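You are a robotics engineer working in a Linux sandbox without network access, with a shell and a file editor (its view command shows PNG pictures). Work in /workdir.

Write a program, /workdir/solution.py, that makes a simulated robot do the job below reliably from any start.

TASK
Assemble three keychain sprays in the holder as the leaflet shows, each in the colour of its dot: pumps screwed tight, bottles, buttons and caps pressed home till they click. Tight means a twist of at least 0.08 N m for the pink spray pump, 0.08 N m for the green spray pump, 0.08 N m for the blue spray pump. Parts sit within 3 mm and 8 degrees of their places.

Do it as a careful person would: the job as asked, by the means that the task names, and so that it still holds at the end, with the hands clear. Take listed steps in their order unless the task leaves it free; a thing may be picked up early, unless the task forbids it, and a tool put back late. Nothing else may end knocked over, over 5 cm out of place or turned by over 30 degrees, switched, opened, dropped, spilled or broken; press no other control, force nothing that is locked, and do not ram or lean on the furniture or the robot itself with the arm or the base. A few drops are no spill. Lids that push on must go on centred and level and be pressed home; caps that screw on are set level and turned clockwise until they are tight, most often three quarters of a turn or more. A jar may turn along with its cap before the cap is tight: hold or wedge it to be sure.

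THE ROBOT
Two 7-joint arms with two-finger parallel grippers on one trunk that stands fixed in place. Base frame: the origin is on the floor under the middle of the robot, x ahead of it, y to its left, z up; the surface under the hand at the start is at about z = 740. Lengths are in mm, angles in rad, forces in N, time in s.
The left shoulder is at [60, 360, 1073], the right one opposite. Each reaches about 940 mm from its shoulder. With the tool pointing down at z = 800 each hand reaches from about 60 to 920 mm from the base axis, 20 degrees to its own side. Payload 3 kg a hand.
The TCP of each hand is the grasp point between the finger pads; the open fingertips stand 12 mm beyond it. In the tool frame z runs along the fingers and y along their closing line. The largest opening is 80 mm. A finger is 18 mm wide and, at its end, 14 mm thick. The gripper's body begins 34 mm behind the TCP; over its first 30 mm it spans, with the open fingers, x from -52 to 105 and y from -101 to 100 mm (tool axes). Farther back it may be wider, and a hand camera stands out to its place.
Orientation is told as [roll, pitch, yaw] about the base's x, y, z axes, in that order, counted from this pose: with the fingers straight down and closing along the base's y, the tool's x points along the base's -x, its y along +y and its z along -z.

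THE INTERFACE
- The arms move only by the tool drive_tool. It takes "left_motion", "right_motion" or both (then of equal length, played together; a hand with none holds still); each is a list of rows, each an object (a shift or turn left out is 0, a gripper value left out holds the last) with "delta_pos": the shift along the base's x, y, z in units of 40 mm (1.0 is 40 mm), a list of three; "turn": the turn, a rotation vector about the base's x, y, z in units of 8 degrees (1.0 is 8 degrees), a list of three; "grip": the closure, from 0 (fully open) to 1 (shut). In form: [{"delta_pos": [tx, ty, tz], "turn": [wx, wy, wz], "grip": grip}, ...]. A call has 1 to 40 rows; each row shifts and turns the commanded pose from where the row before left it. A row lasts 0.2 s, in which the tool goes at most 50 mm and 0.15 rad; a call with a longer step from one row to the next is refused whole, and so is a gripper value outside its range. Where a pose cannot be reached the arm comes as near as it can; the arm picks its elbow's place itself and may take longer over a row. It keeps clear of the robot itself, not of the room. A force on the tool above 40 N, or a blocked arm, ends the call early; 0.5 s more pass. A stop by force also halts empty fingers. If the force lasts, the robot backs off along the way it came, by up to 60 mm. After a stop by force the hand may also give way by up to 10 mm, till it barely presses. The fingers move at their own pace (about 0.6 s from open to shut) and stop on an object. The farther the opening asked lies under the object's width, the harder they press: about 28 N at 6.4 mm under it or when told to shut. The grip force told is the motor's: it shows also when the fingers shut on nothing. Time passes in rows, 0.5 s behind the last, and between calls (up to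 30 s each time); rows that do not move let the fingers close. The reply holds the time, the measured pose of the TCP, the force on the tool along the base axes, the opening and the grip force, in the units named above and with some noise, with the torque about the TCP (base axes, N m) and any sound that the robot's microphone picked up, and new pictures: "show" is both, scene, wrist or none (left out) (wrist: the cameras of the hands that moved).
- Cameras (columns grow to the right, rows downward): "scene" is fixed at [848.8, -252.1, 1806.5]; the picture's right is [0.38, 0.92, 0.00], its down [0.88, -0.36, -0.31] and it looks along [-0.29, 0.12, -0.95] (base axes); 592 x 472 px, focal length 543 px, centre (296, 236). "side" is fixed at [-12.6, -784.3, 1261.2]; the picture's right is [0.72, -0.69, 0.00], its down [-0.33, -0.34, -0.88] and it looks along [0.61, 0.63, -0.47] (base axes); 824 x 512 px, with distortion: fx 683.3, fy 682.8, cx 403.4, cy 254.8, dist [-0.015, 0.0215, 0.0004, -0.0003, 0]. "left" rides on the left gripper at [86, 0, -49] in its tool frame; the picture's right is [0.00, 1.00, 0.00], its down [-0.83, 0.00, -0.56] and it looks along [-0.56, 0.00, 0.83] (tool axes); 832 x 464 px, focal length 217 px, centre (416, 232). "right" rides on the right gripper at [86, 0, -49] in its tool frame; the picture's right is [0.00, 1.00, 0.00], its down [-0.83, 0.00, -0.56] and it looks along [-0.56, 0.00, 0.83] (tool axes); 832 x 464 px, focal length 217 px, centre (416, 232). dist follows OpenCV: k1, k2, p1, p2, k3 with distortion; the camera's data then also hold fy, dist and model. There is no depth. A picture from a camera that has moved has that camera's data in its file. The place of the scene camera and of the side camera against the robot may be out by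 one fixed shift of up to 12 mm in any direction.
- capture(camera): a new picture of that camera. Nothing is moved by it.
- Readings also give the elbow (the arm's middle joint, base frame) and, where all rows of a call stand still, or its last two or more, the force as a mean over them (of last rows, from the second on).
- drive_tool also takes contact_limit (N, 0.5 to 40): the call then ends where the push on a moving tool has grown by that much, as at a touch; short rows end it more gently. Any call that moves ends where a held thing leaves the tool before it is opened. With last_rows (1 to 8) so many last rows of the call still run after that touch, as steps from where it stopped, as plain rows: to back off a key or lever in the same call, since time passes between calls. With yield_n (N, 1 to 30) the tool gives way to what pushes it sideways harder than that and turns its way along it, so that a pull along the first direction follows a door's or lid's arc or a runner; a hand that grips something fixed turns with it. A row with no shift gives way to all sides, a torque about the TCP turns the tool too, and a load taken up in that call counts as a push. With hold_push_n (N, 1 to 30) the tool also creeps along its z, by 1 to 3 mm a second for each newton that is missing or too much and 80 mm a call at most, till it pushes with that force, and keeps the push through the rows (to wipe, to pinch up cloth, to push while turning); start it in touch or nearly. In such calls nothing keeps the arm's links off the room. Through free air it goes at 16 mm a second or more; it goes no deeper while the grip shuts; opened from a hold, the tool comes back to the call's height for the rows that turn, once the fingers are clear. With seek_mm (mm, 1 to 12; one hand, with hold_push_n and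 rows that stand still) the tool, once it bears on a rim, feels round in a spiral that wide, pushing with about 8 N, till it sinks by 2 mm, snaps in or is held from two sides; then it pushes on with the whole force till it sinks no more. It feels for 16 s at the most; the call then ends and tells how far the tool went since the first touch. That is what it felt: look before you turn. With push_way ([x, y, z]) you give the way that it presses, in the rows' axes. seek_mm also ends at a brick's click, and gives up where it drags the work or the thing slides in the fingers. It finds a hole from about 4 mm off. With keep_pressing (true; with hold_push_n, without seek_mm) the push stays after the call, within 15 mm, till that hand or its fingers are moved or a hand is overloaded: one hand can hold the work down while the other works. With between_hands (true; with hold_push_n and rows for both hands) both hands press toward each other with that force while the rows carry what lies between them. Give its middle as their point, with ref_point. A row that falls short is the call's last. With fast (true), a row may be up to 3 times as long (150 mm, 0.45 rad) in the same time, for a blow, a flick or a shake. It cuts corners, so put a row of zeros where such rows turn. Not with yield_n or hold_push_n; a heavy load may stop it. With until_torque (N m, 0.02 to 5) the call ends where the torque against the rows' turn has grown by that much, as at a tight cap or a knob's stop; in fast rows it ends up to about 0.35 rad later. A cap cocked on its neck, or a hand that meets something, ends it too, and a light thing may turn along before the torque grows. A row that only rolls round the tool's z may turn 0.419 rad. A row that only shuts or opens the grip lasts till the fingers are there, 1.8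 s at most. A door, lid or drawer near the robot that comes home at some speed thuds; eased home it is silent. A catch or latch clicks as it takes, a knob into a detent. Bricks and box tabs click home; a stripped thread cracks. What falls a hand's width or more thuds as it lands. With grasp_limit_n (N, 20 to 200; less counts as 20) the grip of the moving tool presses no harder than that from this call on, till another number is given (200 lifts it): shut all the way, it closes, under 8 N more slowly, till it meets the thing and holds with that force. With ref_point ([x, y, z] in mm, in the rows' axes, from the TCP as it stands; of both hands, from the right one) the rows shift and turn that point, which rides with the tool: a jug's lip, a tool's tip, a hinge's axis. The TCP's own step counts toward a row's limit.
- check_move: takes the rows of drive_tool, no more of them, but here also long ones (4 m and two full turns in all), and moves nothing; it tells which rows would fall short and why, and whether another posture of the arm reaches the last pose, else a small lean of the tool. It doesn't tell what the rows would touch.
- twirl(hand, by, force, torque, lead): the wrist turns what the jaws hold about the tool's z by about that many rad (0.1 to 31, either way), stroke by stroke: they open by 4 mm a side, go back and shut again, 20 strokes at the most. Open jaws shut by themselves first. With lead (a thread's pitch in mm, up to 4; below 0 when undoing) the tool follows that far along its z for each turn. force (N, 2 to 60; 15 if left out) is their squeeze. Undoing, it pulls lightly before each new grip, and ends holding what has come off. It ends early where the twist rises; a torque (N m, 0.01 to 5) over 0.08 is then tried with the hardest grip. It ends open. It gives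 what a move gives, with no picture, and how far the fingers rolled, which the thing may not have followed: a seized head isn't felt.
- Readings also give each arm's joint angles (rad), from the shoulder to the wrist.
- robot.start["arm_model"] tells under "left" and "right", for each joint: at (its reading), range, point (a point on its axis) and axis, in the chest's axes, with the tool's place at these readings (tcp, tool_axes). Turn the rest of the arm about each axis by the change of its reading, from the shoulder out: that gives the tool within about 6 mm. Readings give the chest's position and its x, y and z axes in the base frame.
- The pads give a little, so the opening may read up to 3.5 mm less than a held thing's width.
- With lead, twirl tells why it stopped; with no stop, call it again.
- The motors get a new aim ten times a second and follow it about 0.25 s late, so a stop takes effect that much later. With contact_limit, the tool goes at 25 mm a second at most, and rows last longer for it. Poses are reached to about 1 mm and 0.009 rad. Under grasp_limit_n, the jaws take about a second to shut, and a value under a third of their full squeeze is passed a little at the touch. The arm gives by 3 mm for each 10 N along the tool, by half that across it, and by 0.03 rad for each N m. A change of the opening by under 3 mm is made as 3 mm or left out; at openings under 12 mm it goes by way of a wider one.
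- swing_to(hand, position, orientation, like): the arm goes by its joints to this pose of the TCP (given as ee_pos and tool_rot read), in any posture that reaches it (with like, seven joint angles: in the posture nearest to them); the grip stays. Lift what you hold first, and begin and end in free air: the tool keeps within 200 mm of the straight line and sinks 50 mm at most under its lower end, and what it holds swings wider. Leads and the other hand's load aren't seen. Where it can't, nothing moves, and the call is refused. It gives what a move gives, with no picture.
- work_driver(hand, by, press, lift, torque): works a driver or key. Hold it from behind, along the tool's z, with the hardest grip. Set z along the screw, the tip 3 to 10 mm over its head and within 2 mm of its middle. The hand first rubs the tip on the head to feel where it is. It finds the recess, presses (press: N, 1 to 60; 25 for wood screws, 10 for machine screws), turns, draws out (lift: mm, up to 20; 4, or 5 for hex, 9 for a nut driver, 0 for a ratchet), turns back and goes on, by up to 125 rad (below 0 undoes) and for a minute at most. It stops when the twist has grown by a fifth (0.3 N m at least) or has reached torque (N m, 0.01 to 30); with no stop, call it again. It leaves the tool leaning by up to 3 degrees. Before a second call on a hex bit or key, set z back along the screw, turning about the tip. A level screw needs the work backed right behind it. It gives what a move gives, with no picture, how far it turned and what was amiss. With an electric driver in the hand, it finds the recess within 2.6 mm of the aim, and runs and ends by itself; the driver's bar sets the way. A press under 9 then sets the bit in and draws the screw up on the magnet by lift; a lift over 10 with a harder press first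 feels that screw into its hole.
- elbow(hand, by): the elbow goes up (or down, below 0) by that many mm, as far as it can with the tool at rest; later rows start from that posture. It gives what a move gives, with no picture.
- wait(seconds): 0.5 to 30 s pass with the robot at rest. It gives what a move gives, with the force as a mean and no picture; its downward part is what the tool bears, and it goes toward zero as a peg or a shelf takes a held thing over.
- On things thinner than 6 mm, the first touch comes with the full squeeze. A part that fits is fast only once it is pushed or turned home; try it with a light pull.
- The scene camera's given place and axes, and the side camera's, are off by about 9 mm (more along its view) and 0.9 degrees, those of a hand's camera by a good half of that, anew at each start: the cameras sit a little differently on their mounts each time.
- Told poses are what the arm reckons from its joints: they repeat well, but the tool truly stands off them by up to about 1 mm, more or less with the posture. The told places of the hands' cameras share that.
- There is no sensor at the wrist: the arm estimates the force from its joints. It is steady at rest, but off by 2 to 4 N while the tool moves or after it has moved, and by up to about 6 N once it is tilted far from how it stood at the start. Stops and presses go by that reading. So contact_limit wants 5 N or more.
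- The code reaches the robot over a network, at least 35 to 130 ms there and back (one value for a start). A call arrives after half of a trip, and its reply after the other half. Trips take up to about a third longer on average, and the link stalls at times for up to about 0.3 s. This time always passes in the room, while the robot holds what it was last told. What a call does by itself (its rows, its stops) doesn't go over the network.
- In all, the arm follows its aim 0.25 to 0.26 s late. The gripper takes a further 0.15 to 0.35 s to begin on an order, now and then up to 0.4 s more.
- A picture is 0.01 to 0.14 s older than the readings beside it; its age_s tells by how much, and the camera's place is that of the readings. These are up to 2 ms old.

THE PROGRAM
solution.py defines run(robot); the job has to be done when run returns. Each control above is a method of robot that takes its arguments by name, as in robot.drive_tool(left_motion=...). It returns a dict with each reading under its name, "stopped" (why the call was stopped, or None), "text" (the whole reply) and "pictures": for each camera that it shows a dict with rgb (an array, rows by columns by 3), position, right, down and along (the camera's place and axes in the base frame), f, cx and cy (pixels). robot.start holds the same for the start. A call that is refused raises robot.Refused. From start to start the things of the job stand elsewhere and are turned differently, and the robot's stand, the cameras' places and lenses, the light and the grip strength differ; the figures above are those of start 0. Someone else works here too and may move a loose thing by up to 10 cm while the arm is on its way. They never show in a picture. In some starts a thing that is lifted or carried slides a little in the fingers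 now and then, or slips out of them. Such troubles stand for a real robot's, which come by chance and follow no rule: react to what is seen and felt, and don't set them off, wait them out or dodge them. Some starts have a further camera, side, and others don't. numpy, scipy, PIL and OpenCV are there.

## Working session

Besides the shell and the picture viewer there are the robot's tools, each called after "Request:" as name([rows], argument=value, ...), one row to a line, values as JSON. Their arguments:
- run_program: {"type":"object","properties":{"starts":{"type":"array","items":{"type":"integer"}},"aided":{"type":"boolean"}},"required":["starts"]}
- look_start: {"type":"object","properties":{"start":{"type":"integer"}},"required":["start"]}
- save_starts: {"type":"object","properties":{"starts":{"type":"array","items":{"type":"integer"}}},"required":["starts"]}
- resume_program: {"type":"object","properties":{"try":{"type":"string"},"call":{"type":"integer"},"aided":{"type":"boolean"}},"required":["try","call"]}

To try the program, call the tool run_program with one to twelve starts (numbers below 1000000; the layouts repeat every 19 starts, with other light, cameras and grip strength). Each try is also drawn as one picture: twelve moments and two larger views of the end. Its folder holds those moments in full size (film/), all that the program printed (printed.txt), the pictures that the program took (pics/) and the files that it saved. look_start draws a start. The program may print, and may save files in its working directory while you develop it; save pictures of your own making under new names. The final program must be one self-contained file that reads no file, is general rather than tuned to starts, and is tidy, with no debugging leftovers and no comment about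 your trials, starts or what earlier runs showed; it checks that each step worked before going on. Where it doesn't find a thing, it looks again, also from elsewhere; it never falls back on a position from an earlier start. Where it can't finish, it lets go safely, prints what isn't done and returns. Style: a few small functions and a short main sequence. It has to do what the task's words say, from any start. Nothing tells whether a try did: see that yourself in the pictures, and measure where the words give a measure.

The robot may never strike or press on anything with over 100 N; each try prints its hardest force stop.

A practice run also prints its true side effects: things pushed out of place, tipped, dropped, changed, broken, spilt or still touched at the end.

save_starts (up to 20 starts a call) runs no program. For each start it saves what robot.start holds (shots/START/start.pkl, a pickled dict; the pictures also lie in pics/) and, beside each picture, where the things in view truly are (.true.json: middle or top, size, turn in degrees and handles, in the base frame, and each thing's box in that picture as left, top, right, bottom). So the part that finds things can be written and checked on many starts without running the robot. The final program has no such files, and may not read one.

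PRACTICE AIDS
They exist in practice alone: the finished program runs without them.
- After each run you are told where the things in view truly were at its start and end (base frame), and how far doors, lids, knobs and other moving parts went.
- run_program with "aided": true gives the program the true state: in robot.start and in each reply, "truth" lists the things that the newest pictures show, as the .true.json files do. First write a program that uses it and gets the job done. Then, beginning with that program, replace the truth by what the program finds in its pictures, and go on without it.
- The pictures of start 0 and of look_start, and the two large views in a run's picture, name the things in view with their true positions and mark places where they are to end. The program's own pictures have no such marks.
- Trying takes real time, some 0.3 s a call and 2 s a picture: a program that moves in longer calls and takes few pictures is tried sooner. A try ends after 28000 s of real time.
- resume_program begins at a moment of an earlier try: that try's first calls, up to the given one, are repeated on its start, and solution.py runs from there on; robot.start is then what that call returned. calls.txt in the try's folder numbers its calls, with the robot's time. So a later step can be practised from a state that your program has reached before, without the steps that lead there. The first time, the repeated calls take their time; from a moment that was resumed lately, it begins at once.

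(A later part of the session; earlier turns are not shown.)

```bash
cd /workdir && ls -la . src runs && cat src/a_geom.py src/b_model.py
```

```text
.:
total 120
drwxr-xr-x  8 agent agent  4096 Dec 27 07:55 .
drwxr-xr-x 22 root  root   4096 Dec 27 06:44 ..
-rw-r--r--  1 agent agent  1410 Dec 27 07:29 body.py
-rw-r--r--  1 agent agent  2371 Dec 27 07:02 cal0.py
-rw-r--r--  1 agent agent   309 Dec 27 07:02 cal_s0.pkl
-rw-r--r--  1 agent agent   972 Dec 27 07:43 dev_log.py
-rw-r--r--  1 agent agent  5660 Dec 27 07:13 lib0.py
-rw-r--r--  1 agent agent  1646 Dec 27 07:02 meas.py
-rwxr-xr-x  1 agent agent    80 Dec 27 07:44 mk.sh
-rw-r--r--  1 agent agent   751 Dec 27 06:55 mont.py
-rw-r--r--  1 agent agent  3389 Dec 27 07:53 offl.py
drwxr-xr-x  2 agent agent  4096 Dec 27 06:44 pics
drwxr-xr-x 22 agent agent  4096 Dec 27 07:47 runs
drwxr-xr-x 21 agent agent  4096 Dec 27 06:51 shots
-rw-r--r--  1 agent agent   671 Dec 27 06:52 show_truth.py
-rw-r--r--  1 agent agent 24648 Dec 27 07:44 solution.py
drwxr-xr-x  2 agent agent  4096 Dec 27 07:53 src
drwxr-xr-x  3 agent agent  4096 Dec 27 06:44 start0
-rw-r--r--  1 agent agent   254 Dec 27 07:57 t1.py
-rw-r--r--  1 agent agent  1216 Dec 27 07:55 t2.py
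-rw-r--r--  1 agent agent   410 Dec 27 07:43 t_survey.py
drwxr-xr-x  2 agent agent  4096 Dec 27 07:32 v

runs:
total 88
drwxr-xr-x 22 agent agent 4096 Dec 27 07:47 .
drwxr-xr-x  8 agent agent 4096 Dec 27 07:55 ..
drwxr-xr-x  4 agent agent 4096 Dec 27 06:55 002_start0
drwxr-xr-x  4 agent agent 4096 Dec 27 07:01 003_start0
drwxr-xr-x  4 agent agent 4096 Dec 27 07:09 004_start0
drwxr-xr-x  4 agent agent 4096 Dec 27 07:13 005_start0
drwxr-xr-x  4 agent agent 4096 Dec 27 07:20 006_start0
drwxr-xr-x  4 agent agent 4096 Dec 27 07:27 007_start0
drwxr-xr-x  4 agent agent 4096 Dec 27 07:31 008_start0
drwxr-xr-x  4 agent agent 4096 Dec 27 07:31 008_start12
drwxr-xr-x  4 agent agent 4096 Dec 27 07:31 008_start15
drwxr-xr-x  4 agent agent 4096 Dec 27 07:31 008_start4
drwxr-xr-x  4 agent agent 4096 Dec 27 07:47 009_start19
drwxr-xr-x  4 agent agent 4096 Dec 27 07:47 009_start20
drwxr-xr-x  4 agent agent 4096 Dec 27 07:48 009_start21
drwxr-xr-x  4 agent agent 4096 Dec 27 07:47 009_start22
drwxr-xr-x  4 agent agent 4096 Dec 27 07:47 009_start23
drwxr-xr-x  4 agent agent 4096 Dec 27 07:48 009_start24
drwxr-xr-x  4 agent agent 4096 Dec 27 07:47 009_start25
drwxr-xr-x  4 agent agent 4096 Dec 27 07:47 009_start26
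drwxr-xr-x  4 agent agent 4096 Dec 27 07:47 009_start27
drwxr-xr-x  4 agent agent 4096 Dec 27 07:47 009_start28

src:
total 52
drwxr-xr-x 2 agent agent  4096 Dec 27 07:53 .
drwxr-xr-x 8 agent agent  4096 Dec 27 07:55 ..
-rw-r--r-- 1 agent agent  3955 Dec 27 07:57 a_geom.py
-rw-r--r-- 1 agent agent  3208 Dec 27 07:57 b_model.py
-rw-r--r-- 1 agent agent  7241 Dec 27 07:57 c_view.py
-rw-r--r-- 1 agent agent  8693 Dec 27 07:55 d_arm.py
-rw-r--r-- 1 agent agent 11136 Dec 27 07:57 d_parts.py
-rw-r--r-- 1 agent agent  2831 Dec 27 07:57 e_bench.py
"""Assemble three keychain sprays in their holder.

The hand cameras find the holder and the parts. Each part is picked with a grasp that is
checked against a model of the bench, turned upright (by way of the other hand if it lies),
and fitted by touch. Lengths are in mm, angles in degrees unless a name says otherwise.
"""
from collections import namedtuple
from itertools import permutations, product

import cv2
import numpy as np
from scipy import ndimage
from scipy.optimize import least_squares
from scipy.spatial.transform import Rotation

# ------------------------------------------------------------------ geometry

Solid = namedtuple('Solid', 'pose half radius')     # a box with its four upright edges rounded
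inv, norm = np.linalg.inv, np.linalg.norm


def pose(place=(0, 0, 0), turn=(0, 0, 0)):
    """A 4 x 4 pose from a place and a rotation vector."""
    T = np.eye(4)
    T[:3, :3], T[:3, 3] = cv2.Rodrigues(np.radians(np.array(turn, float)))[0], place
    return T


def shift(x=0, y=0, z=0):
    return pose((x, y, z))


def spin(x=0, y=0, z=0):
    return pose(turn=(x, y, z))


def apply(T, points):
    return np.asarray(points) @ T[:3, :3].T + T[:3, 3]


def turn_between(A, B):
    """The rotation vector, in base axes, that turns pose A as pose B is turned."""
    return np.degrees(Rotation.from_matrix(B[:3, :3] @ A[:3, :3].T).as_rotvec())


def angle(a, b):
    return np.degrees(np.arccos(np.clip(np.dot(a, b) / norm(a) / norm(b), -1, 1)))


def box(x, y, z, radius=0):
    spans = np.array([x, y, z], float)
    return Solid(pose(spans.mean(1)), np.ptp(spans, axis=1) / 2, radius)


def post(diameter, z, x=0, y=0):
    r = diameter / 2
    return box((x - r, x + r), (y - r, y + r), z, r)


def moved(T, solids):
    return [s._replace(pose=T @ s.pose) for s in solids]


def distance(points, solids):
    """The distance of each point from the nearest solid, below zero inside it."""
    nearest = np.full(len(points), np.inf)
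    for T, half, radius in solids:
        d = np.abs((points - T[:3, 3]) @ T[:3, :3]) - half + (radius, radius, 0)
        side = np.hypot(*np.maximum(d[:, :2], 0).T) + np.minimum(np.maximum(d[:, 0], d[:, 1]), 0) - radius
        gap = np.hypot(np.maximum(side, 0), np.maximum(d[:, 2], 0)) + np.minimum(np.maximum(side, d[:, 2]), 0)
        nearest = np.minimum(nearest, gap)
    return nearest


def corners(solid):
    """Points round both ends of a solid."""
    T, half, radius = solid
    a = np.radians(np.linspace(0, 90, 7 if radius else 1))
    quarter = half[:2] - radius + radius * np.c_[np.cos(a), np.sin(a)]
    ring = np.concatenate([quarter * signs for signs in product((-1, 1), repeat=2)])
    return apply(T, np.concatenate([np.c_[ring, np.full(len(ring), z)] for z in (-half[2], half[2])]))


def skin(solids, step):
    """Points about a step apart all over the solids."""
    clouds = []
    for T, half, radius in solids:
        grid = np.stack(np.meshgrid(*[np.linspace(-h, h, int(2 * h / step) + 2) for h in half]), -1).reshape(-1, 3)
        grid = grid[(np.abs(grid) > half - 1e-6).any(1)]
        core = np.clip(grid[:, :2], radius - half[:2], half[:2] - radius)
        out = grid[:, :2] - core
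        grid[:, :2] = core + out * np.minimum(1, radius / (norm(out, axis=1, keepdims=True) + 1e-9))
        clouds.append(apply(T, grid))
    return np.concatenate(clouds)


def in_the_way(points, eye, solids, margin=1.0):
    """For each solid and each point, whether the point lies behind the solid, seen from the eye."""
    if not solids:
        return np.zeros((0, len(points)), bool)
    T, half, radius = map(np.array, zip(*solids))
    start = (eye - T[:, None, :3, 3]) @ T[:, :3, :3]
    ray = (points - eye) @ T[:, :3, :3] + 1e-9
    reach = (half + margin - np.outer(radius, (0.1, 0.1, 0)))[:, None] * np.sign(ray)
    enter, leave = ((-reach - start) / ray).max(2), ((reach - start) / ray).min(2)
    return (enter < leave) & (leave > 0) & (enter < 0.985)


# ------------------------------------------------------------------ the bench, the parts, the hand

COLOURS = ('pink', 'green', 'blue')
HOLDER_TOP = 767
DOT_PITCH, DOT_SIZE, DOT_TO_POCKET = 80, 12, 33

# The furniture, counted from the middle of the holder's top.
TABLE = box((-231, 516), (-548, 586), (-70, -27))
MAT = box((-165, 120), (-398, 401), (-27, -19))
WALL = box((-1000, 1000), (586, 700), (-800, 1200))
FIXTURES = [box((-43.5, 32.5), (-126, 125), (-19, 0)),                           # holder
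            box((68, 99), (-380, -168), (40, 52)),                               # rack
            box((68, 99), (-380, -368), (-19, 52)), box((68, 99), (-180, -168), (-19, 52)),
            *moved(pose((147, 0, -22), (0, 30.4, 0)), [box((0, 60), (-210, 216), (0, 303))]),   # leaflet
            box((225, 480), (295, 520), (-27, 130)),                             # bin
            box((220, 420), (-460, -270), (-27, 15)),                            # shirts
            box((85, 700), (-1300, -585), (-800, 100))]                          # cabinet
POSTS = [post(d, (-19, top), -86, y) for y in (205, 275, 345) for d, top in ((20, -8), (12, -2))]


def hull(*solids):
    return np.concatenate([corners(solid) for solid in solids])


# A part's z points up and its x at the dot when it is fitted; seat is then its height over the holder.
# shapes are its coloured pieces, as they show in pictures.
Kind = namedtuple('Kind', 'name solids shapes width seat symmetry')
BUMPER = Kind('bumper', [box((-20, 20), (-20, 20), (-11, 11), 9)],
              [hull(box((-20, 20), (-20, 20), (-11, 11), 9))], 40, 2, 90)
BOTTLE = Kind('bottle', [box((-17, 17), (-17, 17), (-32, 30), 6), post(14, (30, 51))],
              [hull(box((-17, 17), (-17, 17), (-32, 24), 6), post(18, (30, 32))), hull(post(14, (30, 51)))], 34, 25.5, 90)
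COLLAR = Kind('collar', [post(26, (-2.5, 2.5)), box((10, 21), (-3.5, 3.5), (-2, 2)), post(22, (-1.5, 1.5), 28)],
              [hull(post(26, (-2.5, 2.5))), hull(box((10, 21), (-3, 3), (-1.5, 1.5)))], 26, 63, 360)
PUMP = Kind('pump', [post(24, (-8, 8)), post(18, (8, 14)), post(4, (14, 21)), post(7, (-15, -8)), post(3.3, (-71, -15))],
            [hull(post(24, (-8, 8))), hull(post(18, (8, 14)))], 24, 73, 0)
BUTTON = Kind('button', [post(13, (-6.5, 6.5))], [hull(post(13, (-6.5, 5.5)), post(11, (5.5, 6.5)))], 13, 94, 360)
CAP = Kind('cap', [post(22, (-12, 12))], [hull(post(22, (-12, 10)), post(18, (10, 12)))], 22, 93, 0)
KINDS = (BUMPER, BOTTLE, COLLAR, PUMP, BUTTON, CAP)

PALM = [box((-21, 21), (-101, 101), (-110, -35)), box((-52, -21), (-18, 18), (-84, -46)),
        box((76, 112), (-15, 15), (-85, -49)), box((21, 90), (-12, 12), (-105, -72)),
        post(92, (-260, -110)), box((-25, 25), (0, 90), (-155, -115))]
PALM_SKIN = skin(PALM, 9)
OPEN_PADS = [box((-9, 9), (40, 49.4), (-3.9, 12)), box((-9, 9), (-49.4, -40), (-3.9, 12))]
DOWN = spin(y=180)                                  # the tool points down, its camera toward the robot


def fingers(opening):
    w = opening / 2
    one = [box((-9, 9), (w, w + 14), (-8, 12)), box((-9, 9), (w + 2, w + 20), (-22, -8)),
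           box((-10, 10), (w + 2, w + 26), (-36, -22))]
    return one + moved(spin(z=180), one)
```

```bash
cd /workdir && cat src/c_view.py src/d_arm.py
```

```text
# ------------------------------------------------------------------ pictures

# For each colour: its way in the plane of log(red/green), log(blue/green), and how far out it begins.
HUES = {'pink': ((0.97, 0.24), 0.18), 'green': ((-0.88, -0.47), 0.15), 'blue': ((-0.65, 0.76), 0.135)}
# For each colour: weights of red, green and blue that give nothing on the mat and the table.
TINTS = {'pink': (1, -1.45, 0.45), 'green': (-1, 1.45, -0.45), 'blue': (-1, 0, 1)}


def camera_pose(picture):
    T = shift(*picture['position'])
    T[:3, :3] = Rotation.from_matrix(np.c_[picture['right'], picture['down'], picture['along']]).as_matrix()
    return T


class View:
    """A picture with its camera's pose, its colours labelled, and the hand that shows in it."""

    def __init__(self, picture, fix=np.eye(4), white=None, hand=()):
        self.rgb, self.f = np.ascontiguousarray(picture['rgb']), picture['f']
        self.centre = np.array([picture['cx'], picture['cy']]) - 0.5
        self.told, self.hand = camera_pose(picture), list(hand)
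        self.camera = self.told @ fix
        logs = np.log(cv2.GaussianBlur(self.rgb.astype(np.float32), (0, 0), 0.7) + 4)
        chroma = logs[..., ::2] - logs[..., 1:2]
        if white is None:
            white = np.median(chroma[::4, ::4][logs[::4, ::4, 1] >= np.median(logs[::4, ::4, 1])], axis=0)
        self.white, self.gain = white, np.exp([-white[0], 0, -white[1]])
        chroma -= white
        self.labels = np.full(chroma.shape[:2], -1, np.int8)
        for colour, ((a, b), least) in HUES.items():
            out, aside = chroma @ np.float32([a, b]), chroma @ np.float32([-b, a])
            self.labels[(out > least) & (np.abs(aside) < 0.45 * out + 0.03)] = COLOURS.index(colour)
        self.labels[[0, -1]] = self.labels[:, [0, -1]] = -1

    @property
    def eye(self):
        return self.camera[:3, 3]

    def project(self, points, camera=None):
        q = apply(inv(self.camera if camera is None else camera), points)
        return q[..., :2] / np.maximum(q[..., 2:], 1) * self.f + self.centre

    def on_level(self, pixel, z):
        ray = self.camera[:3, :3] @ np.r_[(pixel - self.centre) / self.f, 1]
        return self.eye + ray * (z - self.eye[2]) / ray[2]

    def inside(self, pixels, margin=3):
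        return ((pixels > margin) & (pixels < np.array(self.rgb.shape[1::-1]) - 1 - margin)).all(-1)

    def sees(self, points, solids=()):
        return self.inside(self.project(points)) & ~in_the_way(points, self.eye, self.hand + list(solids)).any(0)

    def labels_at(self, pixels):
        at = np.int_(np.clip(pixels + 0.5, 0, np.array(self.labels.shape[::-1]) - 1))
        return self.labels[at[..., 1], at[..., 0]]

    def sample(self, pixels):
        """The balanced colours at an array of pixels."""
        flat = np.float32(pixels).reshape(-1, *pixels.shape[-2:])
        return cv2.remap(self.rgb, flat, None, cv2.INTER_LINEAR).reshape(*pixels.shape[:-1], 3) * self.gain


def dot_spots(view, colour):
    """The middles of the dot-sized patches of a colour, taken to lie at the holder's height."""
    _, _, stats, centres = cv2.connectedComponentsWithStats(np.uint8(view.labels == COLOURS.index(colour)))
    spots = []
    for area, pixel in zip(stats[1:, 4], centres[1:]):
        place, right, down = [view.on_level(pixel + d, HOLDER_TOP) for d in ((0, 0), (1, 0), (0, 1))]
        size = np.sqrt(area * norm(np.cross(right - place, down - place)) * 4 / np.pi)
        if area > 5 and 0.6 < size / DOT_SIZE < 1.45 and norm(place[:2]) < 1000:
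            spots.append(place)
    return spots


def dot_row(view):
    """The holder's three dots as {colour: place} if the view shows them."""
    rows = []
    for row in product(*[dot_spots(view, colour) for colour in COLOURS]):
        a, b, c = sorted(row, key=lambda place: place[1])
        error = max(abs(norm(a - c) / 2 - DOT_PITCH) / 3, norm((a + c) / 2 - b))
        if error < 2.5 and angle(c - a, (0, 1, 0)) < 20:
            rows.append((error, dict(zip(COLOURS, row))))
    return min(rows, key=lambda row: row[0])[1] if rows else None


def dot_pixel(view, colour, expected, within):
    """Where the middle of a dot lies in the picture, or None if the dot is not wholly in view."""
    place = min(dot_spots(view, colour), key=lambda spot: norm(spot - expected), default=None)
    if place is None or norm(place - expected) > within:
        return None
    offsets = np.stack(np.meshgrid(*[np.arange(-11, 11.5, 0.5)] * 2, [0]), -1)[:, :, 0]
    out = norm(offsets, axis=-1)
    for _ in range(2):
        tint = view.sample(view.project(place + offsets)) @ TINTS[colour]
        inner, outer = np.median(tint[out < 3.5]), np.median(tint[out > 8.5])
        weight = np.clip(((tint - outer) / max(inner - outer, 1) - 0.2) / 0.6, 0, 1) * (out < 9.5) + 1e-9
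        place = place + np.tensordot(weight, offsets) / weight.sum()
    size = np.sqrt(weight.sum() / np.pi)
    if abs(size / DOT_SIZE - 1) < 0.15 and view.sees(place + 0.7 * offsets[::11, ::11].reshape(-1, 3)).all():
        return view.project(place)


def shape_middle(pixels):
    moments = cv2.moments(cv2.convexHull(np.float32(pixels)))
    return np.array([moments['m10'], moments['m01']]) / moments['m00']


def pad_pixel(views, pad):
    """Where the middle of a black finger pad lies in the pictures."""
    u, v = np.int_(views[0].project(apply(views[0].tool, pad.pose[:3, 3])))
    grey = np.median([view.rgb[v - 50:v + 50, u - 45:u + 45].mean(-1) for view in views], axis=0)
    black = np.median(grey[45:55, 40:50])
    patches, _ = ndimage.label(ndimage.binary_opening(grey < black + 0.25 * (np.median(grey) - black), iterations=2))
    rows, columns = np.nonzero(patches == np.median(patches[45:55, 40:50]))
    return np.array([columns.mean() + u - 45, rows.mean() + v - 50])


def calibrate(views, holder, dots):
    """How a hand camera sits on its mount and where its arm finds the holder, from the dots and the open pads."""
    def unpack(x):
        return pose(x[:3], x[3:6]), holder @ pose(x[6:9], (0, 0, x[9]))

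    def errors(x):
        fix, found = unpack(x)
        misses = [view.project(apply(found, dots[colour]), view.told @ fix) - pixel for view, colour, pixel in seen]
        for pad, pixel in pads:
            outline = views[0].project(apply(views[0].tool, corners(pad)), views[0].told @ fix)
            misses.append(shape_middle(outline) - pixel)
        return np.r_[np.ravel(misses), x * (0.03, 0.03, 0.02, 0.3, 0.3, 0.3, 0, 0, 0.2, 0)]

    x, pads = np.zeros(10), []
    for within in (35, 6):
        seen = [(view, colour, dot_pixel(view, colour, apply(unpack(x)[1], dots[colour]), within))
                for view in views for colour in COLOURS]
        seen = [entry for entry in seen if entry[2] is not None]
        if len(seen) < 7:
            return None
        x = x + least_squares(lambda dx: errors(x + dx - 1), np.ones(10), loss='soft_l1', f_scale=0.3, diff_step=0.01).x - 1
        for view in views:
            view.camera = view.told @ unpack(x)[0]
        calibrate.info = len(seen), np.sqrt(np.mean(errors(x)[:2 * len(seen)] ** 2)), errors(x)[2 * len(seen):-10]
        pads = [(pad, pad_pixel(views, pad)) for pad in OPEN_PADS]
    return unpack(x)


# ------------------------------------------------------------------ the arms

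class Trouble(Exception):
    """A step did not go as it should."""


class Joints:
    """An arm's kinematics, for many postures at once."""

    def __init__(self, start, name):
        model = start['arm_model'][name]
        chest = shift(*start['chest position'])
        chest[:3, :3] = np.transpose(start['chest axes'])
        self.zero, (self.low, self.high) = np.array(model['at']), np.transpose(model['range'])
        self.points = apply(chest, model['point'])
        self.axes = model['axis'] / norm(model['axis'], axis=1, keepdims=True) @ chest[:3, :3].T
        self.cross = np.cross(np.eye(3), self.axes[:, None])
        self.tool = shift(*model['tcp'])
        self.tool[:3, :3] = Rotation.from_matrix(np.transpose(model['tool_axes'])).as_matrix()
        self.tool = chest @ self.tool

    def forward(self, postures):
        """The tool's poses, and the joints' points and axes."""
        a = (postures - self.zero)[:, :, None, None]
        turns = np.eye(3) + np.sin(a) * self.cross + (1 - np.cos(a)) * (self.cross @ self.cross)
        T, points, axes = np.tile(np.eye(4), (len(a), 1, 1)), [], []
        for j in range(7):
            points.append(T[:, :3, :3] @ self.points[j] + T[:, :3, 3])
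            axes.append(T[:, :3, :3] @ self.axes[j])
            T[:, :3, :3] = T[:, :3, :3] @ turns[:, j]
            T[:, :3, 3] = points[-1] - T[:, :3, :3] @ self.points[j]
        return T @ self.tool, np.stack(points, 1), np.stack(axes, 1)

    def solve(self, goal, seeds):
        """The postures, found from the seeds, that put the tool at the goal."""
        q = np.clip(seeds, self.low, self.high)
        for _ in range(35):
            T, points, axes = self.forward(q)
            turn = Rotation.from_matrix(goal[:3, :3] @ T[:, :3, :3].transpose(0, 2, 1)).as_rotvec()
            error = np.c_[(goal[:3, 3] - T[:, :3, 3]) / 300, turn]
            done = norm(error, axis=1) < 2e-3
            if done.all():
                break
            J = np.concatenate([np.cross(axes, T[:, None, :3, 3] - points) / 300, axes], 2)
            step = (J @ np.linalg.solve(J.transpose(0, 2, 1) @ J + 1e-3 * np.eye(6), error[..., None]))[..., 0]
            step *= np.minimum(1, 0.5 / (np.abs(step).max(1, keepdims=True) + 1e-9))
            q = np.clip(q + step, self.low + 0.15, self.high - 0.15)
        return q[done]

    def link_gap(self, postures, solids):
        """How far the elbow, the forearm and the wrist stay from the solids."""
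        _, points, axes = self.forward(postures)
        elbow, wrist = points[:, 3], points[:, 5]
        balls = [(elbow, 125), ((elbow + wrist) / 2, 105), (wrist + 65 * axes[:, 5], 70),
                 (wrist - 65 * axes[:, 5], 70), (wrist, 80)]
        return np.min([distance(centre, solids) - radius for centre, radius in balls], axis=0)


class Arm:
    def __init__(self, bench, name):
        self.bench, self.robot, self.name = bench, bench.robot, name
        self.side = 1 if name == 'left' else -1
        self.joints = Joints(self.robot.start, name)
        self.mount = inv(self.tool) @ camera_pose(self.robot.start['pictures'][name])
        self.fix = np.eye(4)        # where the camera truly sits, against its told pose
        self.white = None           # the camera's colour cast
        self.holder = None          # where this arm finds the holder
        self.load = []              # the solids that the hand holds, in the tool's frame

    def reading(self, name):
        return np.array(self.bench.readings[f'{self.name}_{name}'], float)

    @property
    def tool(self):
        T = shift(*self.reading('ee_pos'))
        T[:3, :3] = Rotation.from_euler('xyz', self.reading('tool_rot')).as_matrix()
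        return T @ DOWN

    @property
    def width(self):
        return float(self.reading('grip_width'))

    def body(self):
        return moved(self.tool, PALM + fingers(self.width) + self.load)

    def look(self):
        picture = self.robot.capture(camera=self.name)['pictures'][self.name]
        tool = camera_pose(picture) @ inv(self.mount)
        view = View(picture, self.fix, self.white, moved(tool, PALM[:1] + fingers(self.width)))
        view.tool = tool
        return view

    def note(self, reply):
        self.bench.readings.update(reply)
        if 'blocked' in (reply['stopped'] or ''):
            raise Trouble(f'the {self.name} arm was blocked')
        return reply

    def drive(self, rows, **options):
        return self.note(self.robot.drive_tool(**{f'{self.name}_motion': rows}, **options))

    def line(self, goal, speed=200, **options):
        """Go straight to a pose of the tool."""
        way, turn = goal[:3, 3] - self.tool[:3, 3], turn_between(self.tool, goal)
        count = int(min(40, max(norm(way) / (0.2 * speed), norm(turn) / 8) + 1))
        row = {'delta_pos': (way / count / 40).tolist(), 'turn': (turn / count / 8).tolist()}
        return self.drive([row] * count, **options)

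    def grip(self, opening, **options):
        return self.drive([{'grip': 1 - opening / 80}], **options)

    def posture(self, goal, near=None):
        """An easy posture for a pose of the tool, elbow up and clear of the room, or None."""
        near = self.reading('joint angles') if near is None else near
        way = goal[:3, 3] - self.joints.points[0]
        heading = np.arctan2(way[1], way[0]) * self.joints.axes[0, 2]
        seeds = [near] + [(heading - 0.6 * swivel, 0.3, swivel, 2.0, bend, 0.9, roll)
                          for swivel in (-0.7, 0, 0.7) for bend in (-1, 0, 1) for roll in (-2.6, -0.8, 1)]
        q = self.joints.solve(goal, np.array(seeds))
        gap = self.joints.link_gap(q, self.bench.furniture) if len(q) else np.zeros(0)
        q, gap = q[gap > 5], gap[gap > 5]
        if len(q):
            spare = np.minimum(q - self.joints.low, self.joints.high - q)
            cost = (0.3 * np.abs(q - near).max(1) + 0.5 * q[:, 2] ** 2 + 0.5 * (q[:, 0] - heading) ** 2
                    + 0.15 * q[:, 4] ** 2 + np.exp(-gap / 20) + np.exp(2 - spare / 0.12).sum(1))
            return q[np.argmin(cost)]

    def way_is_free(self, start, end):
        steps = np.linspace(start, end, int(np.abs(end - start).max() / 0.06) + 3)[1:-1]
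        points = np.concatenate([PALM_SKIN[::3], skin(fingers(self.width) + self.load, 8)])
        things = self.bench.obstacles(self)
        return (self.joints.link_gap(steps, self.bench.furniture).min() > 0 and
                all(gap_to(apply(T, points), things) > 6 for T in self.joints.forward(steps)[0]))

    def swing(self, goal):
        """Go to a pose through free air, by way of higher poses where something is in the way."""
        start, end = self.reading('joint angles'), self.posture(goal)
        if end is None:
            raise Trouble(f'the {self.name} arm cannot reach')
        for route in self.routes(goal, start, end):
            if all(self.way_is_free(a, b) for a, b in zip([start] + route, route)):
                for q in route:
                    T = goal if q is end else self.joints.forward(q[None])[0][0]
                    angles = Rotation.from_matrix((T @ DOWN)[:3, :3]).as_euler('xyz')
                    reply = self.note(self.robot.swing_to(hand=self.name, position=T[:3, 3].tolist(),
                                                          orientation=angles.tolist(), like=q.tolist()))
                    if reply['stopped']:
                        raise Trouble(f'the {self.name} arm was stopped on its way')
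                return
        raise Trouble(f'the {self.name} arm has no free way')

    def routes(self, goal, start, end):
        yield [end]
        for height in (130, 200, 260):
            over = [self.posture(shift(z=max(0, HOLDER_TOP + height - T[2, 3])) @ T, q)
                    for T, q in ((self.tool, start), (goal, end))]
            if over[0] is not None and over[1] is not None:
                yield from ([over[0], end], [over[1], end], over + [end])
        aside = self.posture(self.rest)
        if aside is not None:
            yield [aside, end]

    @property
    def rest(self):
        return shift(430, self.side * 330, 1020) @ DOWN


def gap_to(points, solids, within=30):
    """The least distance between the points and the solids, told only up to a limit."""
    low, high = points.min(0), points.max(0)
    middle, gap = (low + high)[None] / 2, within
    for solid in solids:
        reach = np.abs(solid.pose[:3, :3]) @ solid.half + within
        if (np.abs(solid.pose[:3, 3] - middle) < reach + (high - low) / 2).all():
            gap = min(gap, distance(points, [solid]).min())
    return gap
```

```bash
cd /workdir && cat src/d_parts.py src/e_bench.py
```

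```text
# ------------------------------------------------------------------ finding the parts

CELL = 3.5


class Part:
    def __init__(self, kind, colour, where=None):
        self.kind, self.colour, self.pose = kind, colour, where
        self.fitted = False

    def __str__(self):
        return f'{self.colour} {self.kind.name}'

    def solids(self):
        return [] if self.pose is None else moved(self.pose, self.kind.solids)


def outline(view, shapes):
    """Points on the outline of the shapes in a view, their pixels and the outline's normals there."""
    hulls, found = [], []
    for points in shapes:
        pixels = view.project(points)
        order = cv2.convexHull(np.float32(pixels), returnPoints=False)[:, 0]
        ring = np.c_[points, pixels][np.r_[order, order[0]]]
        edges = np.diff(ring, axis=0)
        lengths = norm(edges[:, 3:], axis=1) + 1e-9
        normals = edges[:, [4, 3]] * (1, -1) / lengths[:, None]
        ends = np.cumsum(lengths)
        count = int(np.clip(ends[-1] / 2, 8, 90))
        along = (np.arange(count) + 0.5) * ends[-1] / count
        i = np.searchsorted(ends, along)
        points = ring[i + 1, :3] - edges[i, :3] * ((ends[i] - along) / lengths[i])[:, None]
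        hulls.append((normals, (normals * ring[1:, 3:]).sum(1)))
        found.append(np.c_[points, view.project(points), normals[i]])
    for i, j in permutations(range(len(shapes)), 2):
        beyond = found[i][:, 3:5] + found[i][:, 5:]
        found[i] = found[i][(beyond @ hulls[j][0].T - hulls[j][1]).max(1) > 0.5]
    return np.split(np.concatenate(found), (3, 5), axis=1)


def edge_misses(view, colour, pixels, normals, reach):
    """How far out the colour's edge lies from each outline point, whether there is one, and whether that can be told."""
    line = pixels[:, None] + np.linspace(-reach, reach, 13)[:, None] * normals[:, None]
    labels = view.labels_at(line)
    own = labels == COLOURS.index(colour)
    told = own[:, :3].any(1) | (labels[:, :7] < 0).all(1)
    edge = own[:, :4].any(1) & ~own[:, -2:].any(1)
    cover = own.mean(1)
    if reach < 3.5:
        tint = view.sample(line) @ TINTS[colour]
        inner, outer = tint[:, :5].max(1, keepdims=True), tint[:, -2:].mean(1, keepdims=True)
        share = np.clip(((tint - outer) / np.maximum(inner - outer, 1) - 0.15) / 0.7, 0, 1)
        share = np.maximum.accumulate(share[:, ::-1], axis=1)
        cover = np.where(edge, share.mean(1), cover)
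    return (cover - 0.5) * 2 * reach * 13 / 12, edge, told


def best_views(part, views, others):
    """The nearest views of the part, each with the solids that may hide it and those of its colour in line with it."""
    middle, size = part.pose[None, :3, 3], max(norm(shape, axis=1).max() for shape in part.kind.shapes) + 8
    solids, chosen = [s for _, s in others], []
    for view in sorted(views, key=lambda view: norm(view.eye - middle)):
        if view.inside(view.project(middle[0]), 5 - size / 2) and len(chosen) < 6:
            front = in_the_way(middle, view.eye, solids, size)[:, 0]
            line = in_the_way(2 * middle - view.eye, view.eye, solids, size)[:, 0]
            blockers = [s for s, hides in zip(solids, front) if hides]
            if view.sees(apply(part.pose, part.kind.shapes[0][::9]), blockers).mean() > 0.2:
                chosen.append((view, blockers, [s for (colour, s), on in zip(others, line) if on and colour == part.colour]))
    return chosen


def fit(part, views, others=(), slack=(20, 20, 20, 30, 30, 30), axes=np.eye(3), reaches=(7, 5, 3, 3)):
    """Move the part so that its outline lies on its colour's edges, and tell what share of it then does.

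    slack is how far it may shift along and turn about the axes; others are (colour, solid) round it.
    """
    start, stiff, views = part.pose, 1 / np.r_[slack, 0.3], best_views(part, views, others)
    for reach in reaches:
        slopes, misses, good = [np.zeros((0, 7))], [[]], [[]]
        for view, blockers, alike in views:
            points, pixels, normals = outline(view, [apply(part.pose, shape) for shape in part.kind.shapes])
            miss, edge, told = edge_misses(view, part.colour, pixels, normals, reach)
            told &= view.sees(points, blockers) & ~in_the_way(2 * points - view.eye, view.eye, alike).any(0)
            q = apply(inv(view.camera), points)
            slope = np.c_[normals, -(normals * q[:, :2]).sum(1) / q[:, 2]] * view.f / q[:, 2:] @ view.camera[:3, :3].T
            twist = np.radians(np.cross(points - part.pose[:3, 3], slope))
            slopes.append(np.c_[slope @ axes, twist @ axes, np.ones(len(q))][told])
            misses.append(miss[told])
            good.append(edge[told] | (reach > 3.5))
        slopes, misses, good = map(np.concatenate, (slopes, misses, good))
        gone, step = np.r_[(part.pose - start)[:3, 3] @ axes, turn_between(start, part.pose) @ axes, 0], np.zeros(7)
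        for _ in range(4):
            weights = 0.5 * good / (1 + ((misses - slopes @ step) / (0.7 if reach < 3.5 else reach / 2)) ** 2)
            step = np.linalg.solve(slopes.T * weights @ slopes + np.diag(stiff ** 2),
                                   slopes.T @ (weights * misses) - stiff ** 2 * gone)
        part.pose = pose(part.pose[:3, 3] + axes @ step[:3], axes @ step[3:6]) @ shift(*-part.pose[:3, 3]) @ part.pose
    fit.info = round(step[6], 2), len(good)
    return (good * np.exp(-(misses - slopes @ step) ** 2 / 2)).sum() / max(len(good), 25)


def tube_scores(views, middle, axes):
    """For each axis of a pump, how clearly a thin line shows where its tube would then be (0 to 1)."""
    points = middle - np.linspace(18, 66, 9)[:, None] * axes[:, None]
    total, count = np.zeros((2, len(axes)))
    for view, blockers, _ in views:
        across = np.cross(axes, middle - view.eye)
        across *= max(1, norm(middle - view.eye) / view.f) / norm(across, axis=1, keepdims=True)
        strip = points[:, :, None] + np.arange(-5, 6)[:, None] * across[:, None, None]
        grey = np.log(view.sample(view.project(strip)).mean(-1) + 8)
        left, right = grey[..., 3:-3] - grey[..., :-6], grey[..., 3:-3] - grey[..., 6:]
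        ridge = np.maximum(np.minimum(left, right), -0.6 * np.maximum(left, right)).max(-1)
        seen = view.sees(points.reshape(-1, 3), blockers).reshape(ridge.shape)
        total += (np.clip(ridge / 0.12, 0, 1) * seen).sum(1)
        count += seen.sum(1)
    return total / (count + 5)


def pump_guess(part, views, others):
    """The pose, about the part's middle, in which a lying pump's tube shows best, and how clearly."""
    poses = [pose(part.pose[:3, 3], (0, 0, yaw)) @ spin(y=tilt) for yaw in range(0, 360, 4) for tilt in (82, 90, 98)]
    scores = tube_scores(best_views(part, views, others), part.pose[:3, 3], np.array(poses)[:, :3, 2])
    return poses[np.argmax(scores)], scores.max()


def coloured_space(bench, views):
    """For each colour, the points over the table that show it in nearly all views that see them."""
    grid = np.mgrid[-231:225:CELL, -548:540:CELL, -25:34:CELL].reshape(3, -1).T
    points, votes, space = apply(bench.holder, grid), np.zeros((4, len(grid)), np.uint8), {}
    for view in views:
        votes[view.labels_at(view.project(points)), np.arange(len(grid))] += 1
    for number, colour in enumerate(COLOURS):
        some = points[votes[number] >= min(3, len(views))]
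        some = some[(distance(some, bench.furniture) > 1) & (distance(some, bench.fixtures[4:7]) > 6)]
        yes, no = np.zeros((2, len(some)))
        for view in views:
            labels, seen = view.labels_at(view.project(some)), view.sees(some, bench.fixtures[:4])
            yes += seen & (labels == number)
            no += seen & (labels < 0)
        space[colour] = some[(yes >= 2) & (no <= 0.2 * yes)]
    return space


def clumps(points):
    if len(points) == 0:
        return []
    cells = tuple(np.int_((points - points.min(0)) / (1.1 * CELL)).T)
    filled = np.zeros(np.max(cells, axis=1) + 1, bool)
    filled[cells] = True
    numbers = ndimage.label(filled)[0][cells]
    return [points[numbers == n] for n in np.flatnonzero(np.bincount(numbers) >= 8)]


def guesses(kind, clump):
    """The few resting poses in which the kind of part best fills a clump."""
    solids = kind.solids[:len(kind.shapes)]
    volume = sum(2 * s.half[2] * (4 * s.half[0] * s.half[1] - 0.86 * s.radius ** 2) for s in solids) / CELL ** 3
    if not 0.25 < len(clump) / volume < 8:
        return []
    thin = max(1, len(clump) // 300)
    points, ranked = clump[::thin], []
    for tilt in (0, 90):
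        tries = []
        for yaw in range(0, 360 if kind is COLLAR else 180 if tilt else 90 if kind.symmetry == 90 else 1, 15):
            T = pose(points.mean(0), (0, 0, yaw)) @ spin(y=tilt)
            for reach in (8, 4, 1):
                inside = distance(points, moved(T, solids)) < reach
                T[:3, 3] = points[inside].mean(0) if inside.any() else T[:3, 3]
            common = min(inside.sum() * thin, volume)
            tries.append((common / (len(clump) + volume - common), T))
        overlap, T = max(tries, key=lambda entry: entry[0])
        ranked += [(overlap, T)] + [(overlap, T @ spin(x=180))] * (kind is BOTTLE)
    best = max(overlap for overlap, _ in ranked)
    return [T for overlap, T in ranked if overlap > max(0.2, 0.7 * best)][:1 if kind is PUMP else 4]


def trial(kind, colour, guess, views, others):
    """How well a part near a guessed pose explains the views, and its pose then."""
    part, bonus = Part(kind, colour, guess), 0
    if kind is PUMP:
        fit(part, views, others, slack=(20, 20, 20, 1, 1, 1), reaches=(5, 4))
        part.pose, clear = pump_guess(part, views, others)
        bonus = 0.5 * (min(clear, 0.8) - 0.5)
        trial.clear = clear
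    return fit(part, views, others, slack=(20, 20, 20) + (2 if kind is PUMP else 10,) * 3) + bonus, part.pose


def search(bench, views):
    """Give each part that has no pose the clump of its colour which it explains best."""
    for colour, space in coloured_space(bench, views).items():
        kin, tried = [part for part in bench.parts if part.colour == colour], {}
        while True:
            space = space[distance(space, [s for part in kin for s in part.solids()]) > 4]
            options = []
            for part, clump in product([part for part in kin if part.pose is None], clumps(space)):
                key = str(part), clump.tobytes()
                if key not in tried:
                    tried[key] = [trial(part.kind, colour, T, views, bench.round(part)) for T in guesses(part.kind, clump)]
                options += [(share, T, part) for share, T in tried[key]]
            share, T, part = max(options, key=lambda option: option[0], default=(0, None, None))
            if share < 0.4:
                break
            part.pose, part.share = T, share
            part.rival = max([s for s, U, p in options if p is not part and norm(U[:3, 3] - T[:3, 3]) < 12], default=0)
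            part.flip = max([s for s, U, p in options if p is part and (angle(U[:3, 2], T[:3, 2]) > 40 or norm(U[:3, 3] - T[:3, 3]) > 12)], default=0)


# ------------------------------------------------------------------ the bench

class Bench:
    """The robot's two arms and what is known about the things in front of them."""

    def __init__(self, robot):
        self.robot, self.readings = robot, dict(robot.start)
        self.arms = [Arm(self, 'left'), Arm(self, 'right')]
        self.holder, self.dots = None, {}
        self.furniture, self.fixtures = [], []
        self.parts = [Part(kind, colour) for kind in KINDS for colour in COLOURS]

    def other(self, arm):
        return self.arms[arm is self.arms[0]]

    def obstacles(self, arm):
        return self.furniture + self.other(arm).body() + [s for part in self.parts for s in part.solids()]

    def round(self, part):
        """What may hide the part in a picture, each solid with its colour."""
        return ([(None, s) for s in self.fixtures[:len(FIXTURES)]] +
                [(p.colour, s) for p in self.parts if p is not part for s in p.solids()[:len(p.kind.shapes)]])

    def set_holder(self, holder):
        self.holder = holder
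        self.fixtures = moved(holder, FIXTURES + POSTS)
        self.furniture = self.fixtures + moved(holder, [TABLE, MAT, WALL])


def find_holder(bench):
    """Find the row of dots in the first pictures, or else in new ones from higher up."""
    def views():
        pictures = bench.robot.start['pictures']
        yield from (View(pictures[name]) for name in ('right', 'left', 'scene'))
        for (x, y), arm in product(((480, 180), (400, 260), (560, 160)), bench.arms):
            arm.swing(shift(x, arm.side * y, 1020) @ DOWN)
            yield arm.look()

    row = next(filter(None, map(dot_row, views())), None)
    if row is None:
        raise Trouble('the holder was not found')
    first, middle, last = sorted(COLOURS, key=lambda colour: row[colour][1])
    along = row[last] - row[first]
    bench.set_holder(pose(row[middle], (0, 0, -np.degrees(np.arctan2(along[0], along[1])))) @ shift(x=DOT_TO_POCKET))
    bench.dots = {colour: (-DOT_TO_POCKET, DOT_PITCH * i, 0) for i, colour in enumerate((first, middle, last), -1)}


def tour(bench, arm, offset):
    """Pictures of the arm's half of the bench and of the holder, from all sides."""
    views = []
    for x, y, yaw in ((-170, 270, 0), (-150, 0, 0), (-40, -120, 65), (160, 250, 180), (100, 430, -85), (-70, 190, -65)):
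        eye = shift(x + offset[0], arm.side * y + offset[1], 180)
        for more in (0, 25, -25, 50, -50):
            goal = bench.holder @ eye @ spin(z=arm.side * (yaw + more)) @ shift(x=86) @ DOWN
            hand = apply(goal, PALM_SKIN)
            if gap_to(hand, bench.obstacles(arm)) > 20 and arm.posture(goal) is not None:
                arm.swing(goal)
                views.append(arm.look())
                break
    arm.swing(arm.rest)
    return views
```

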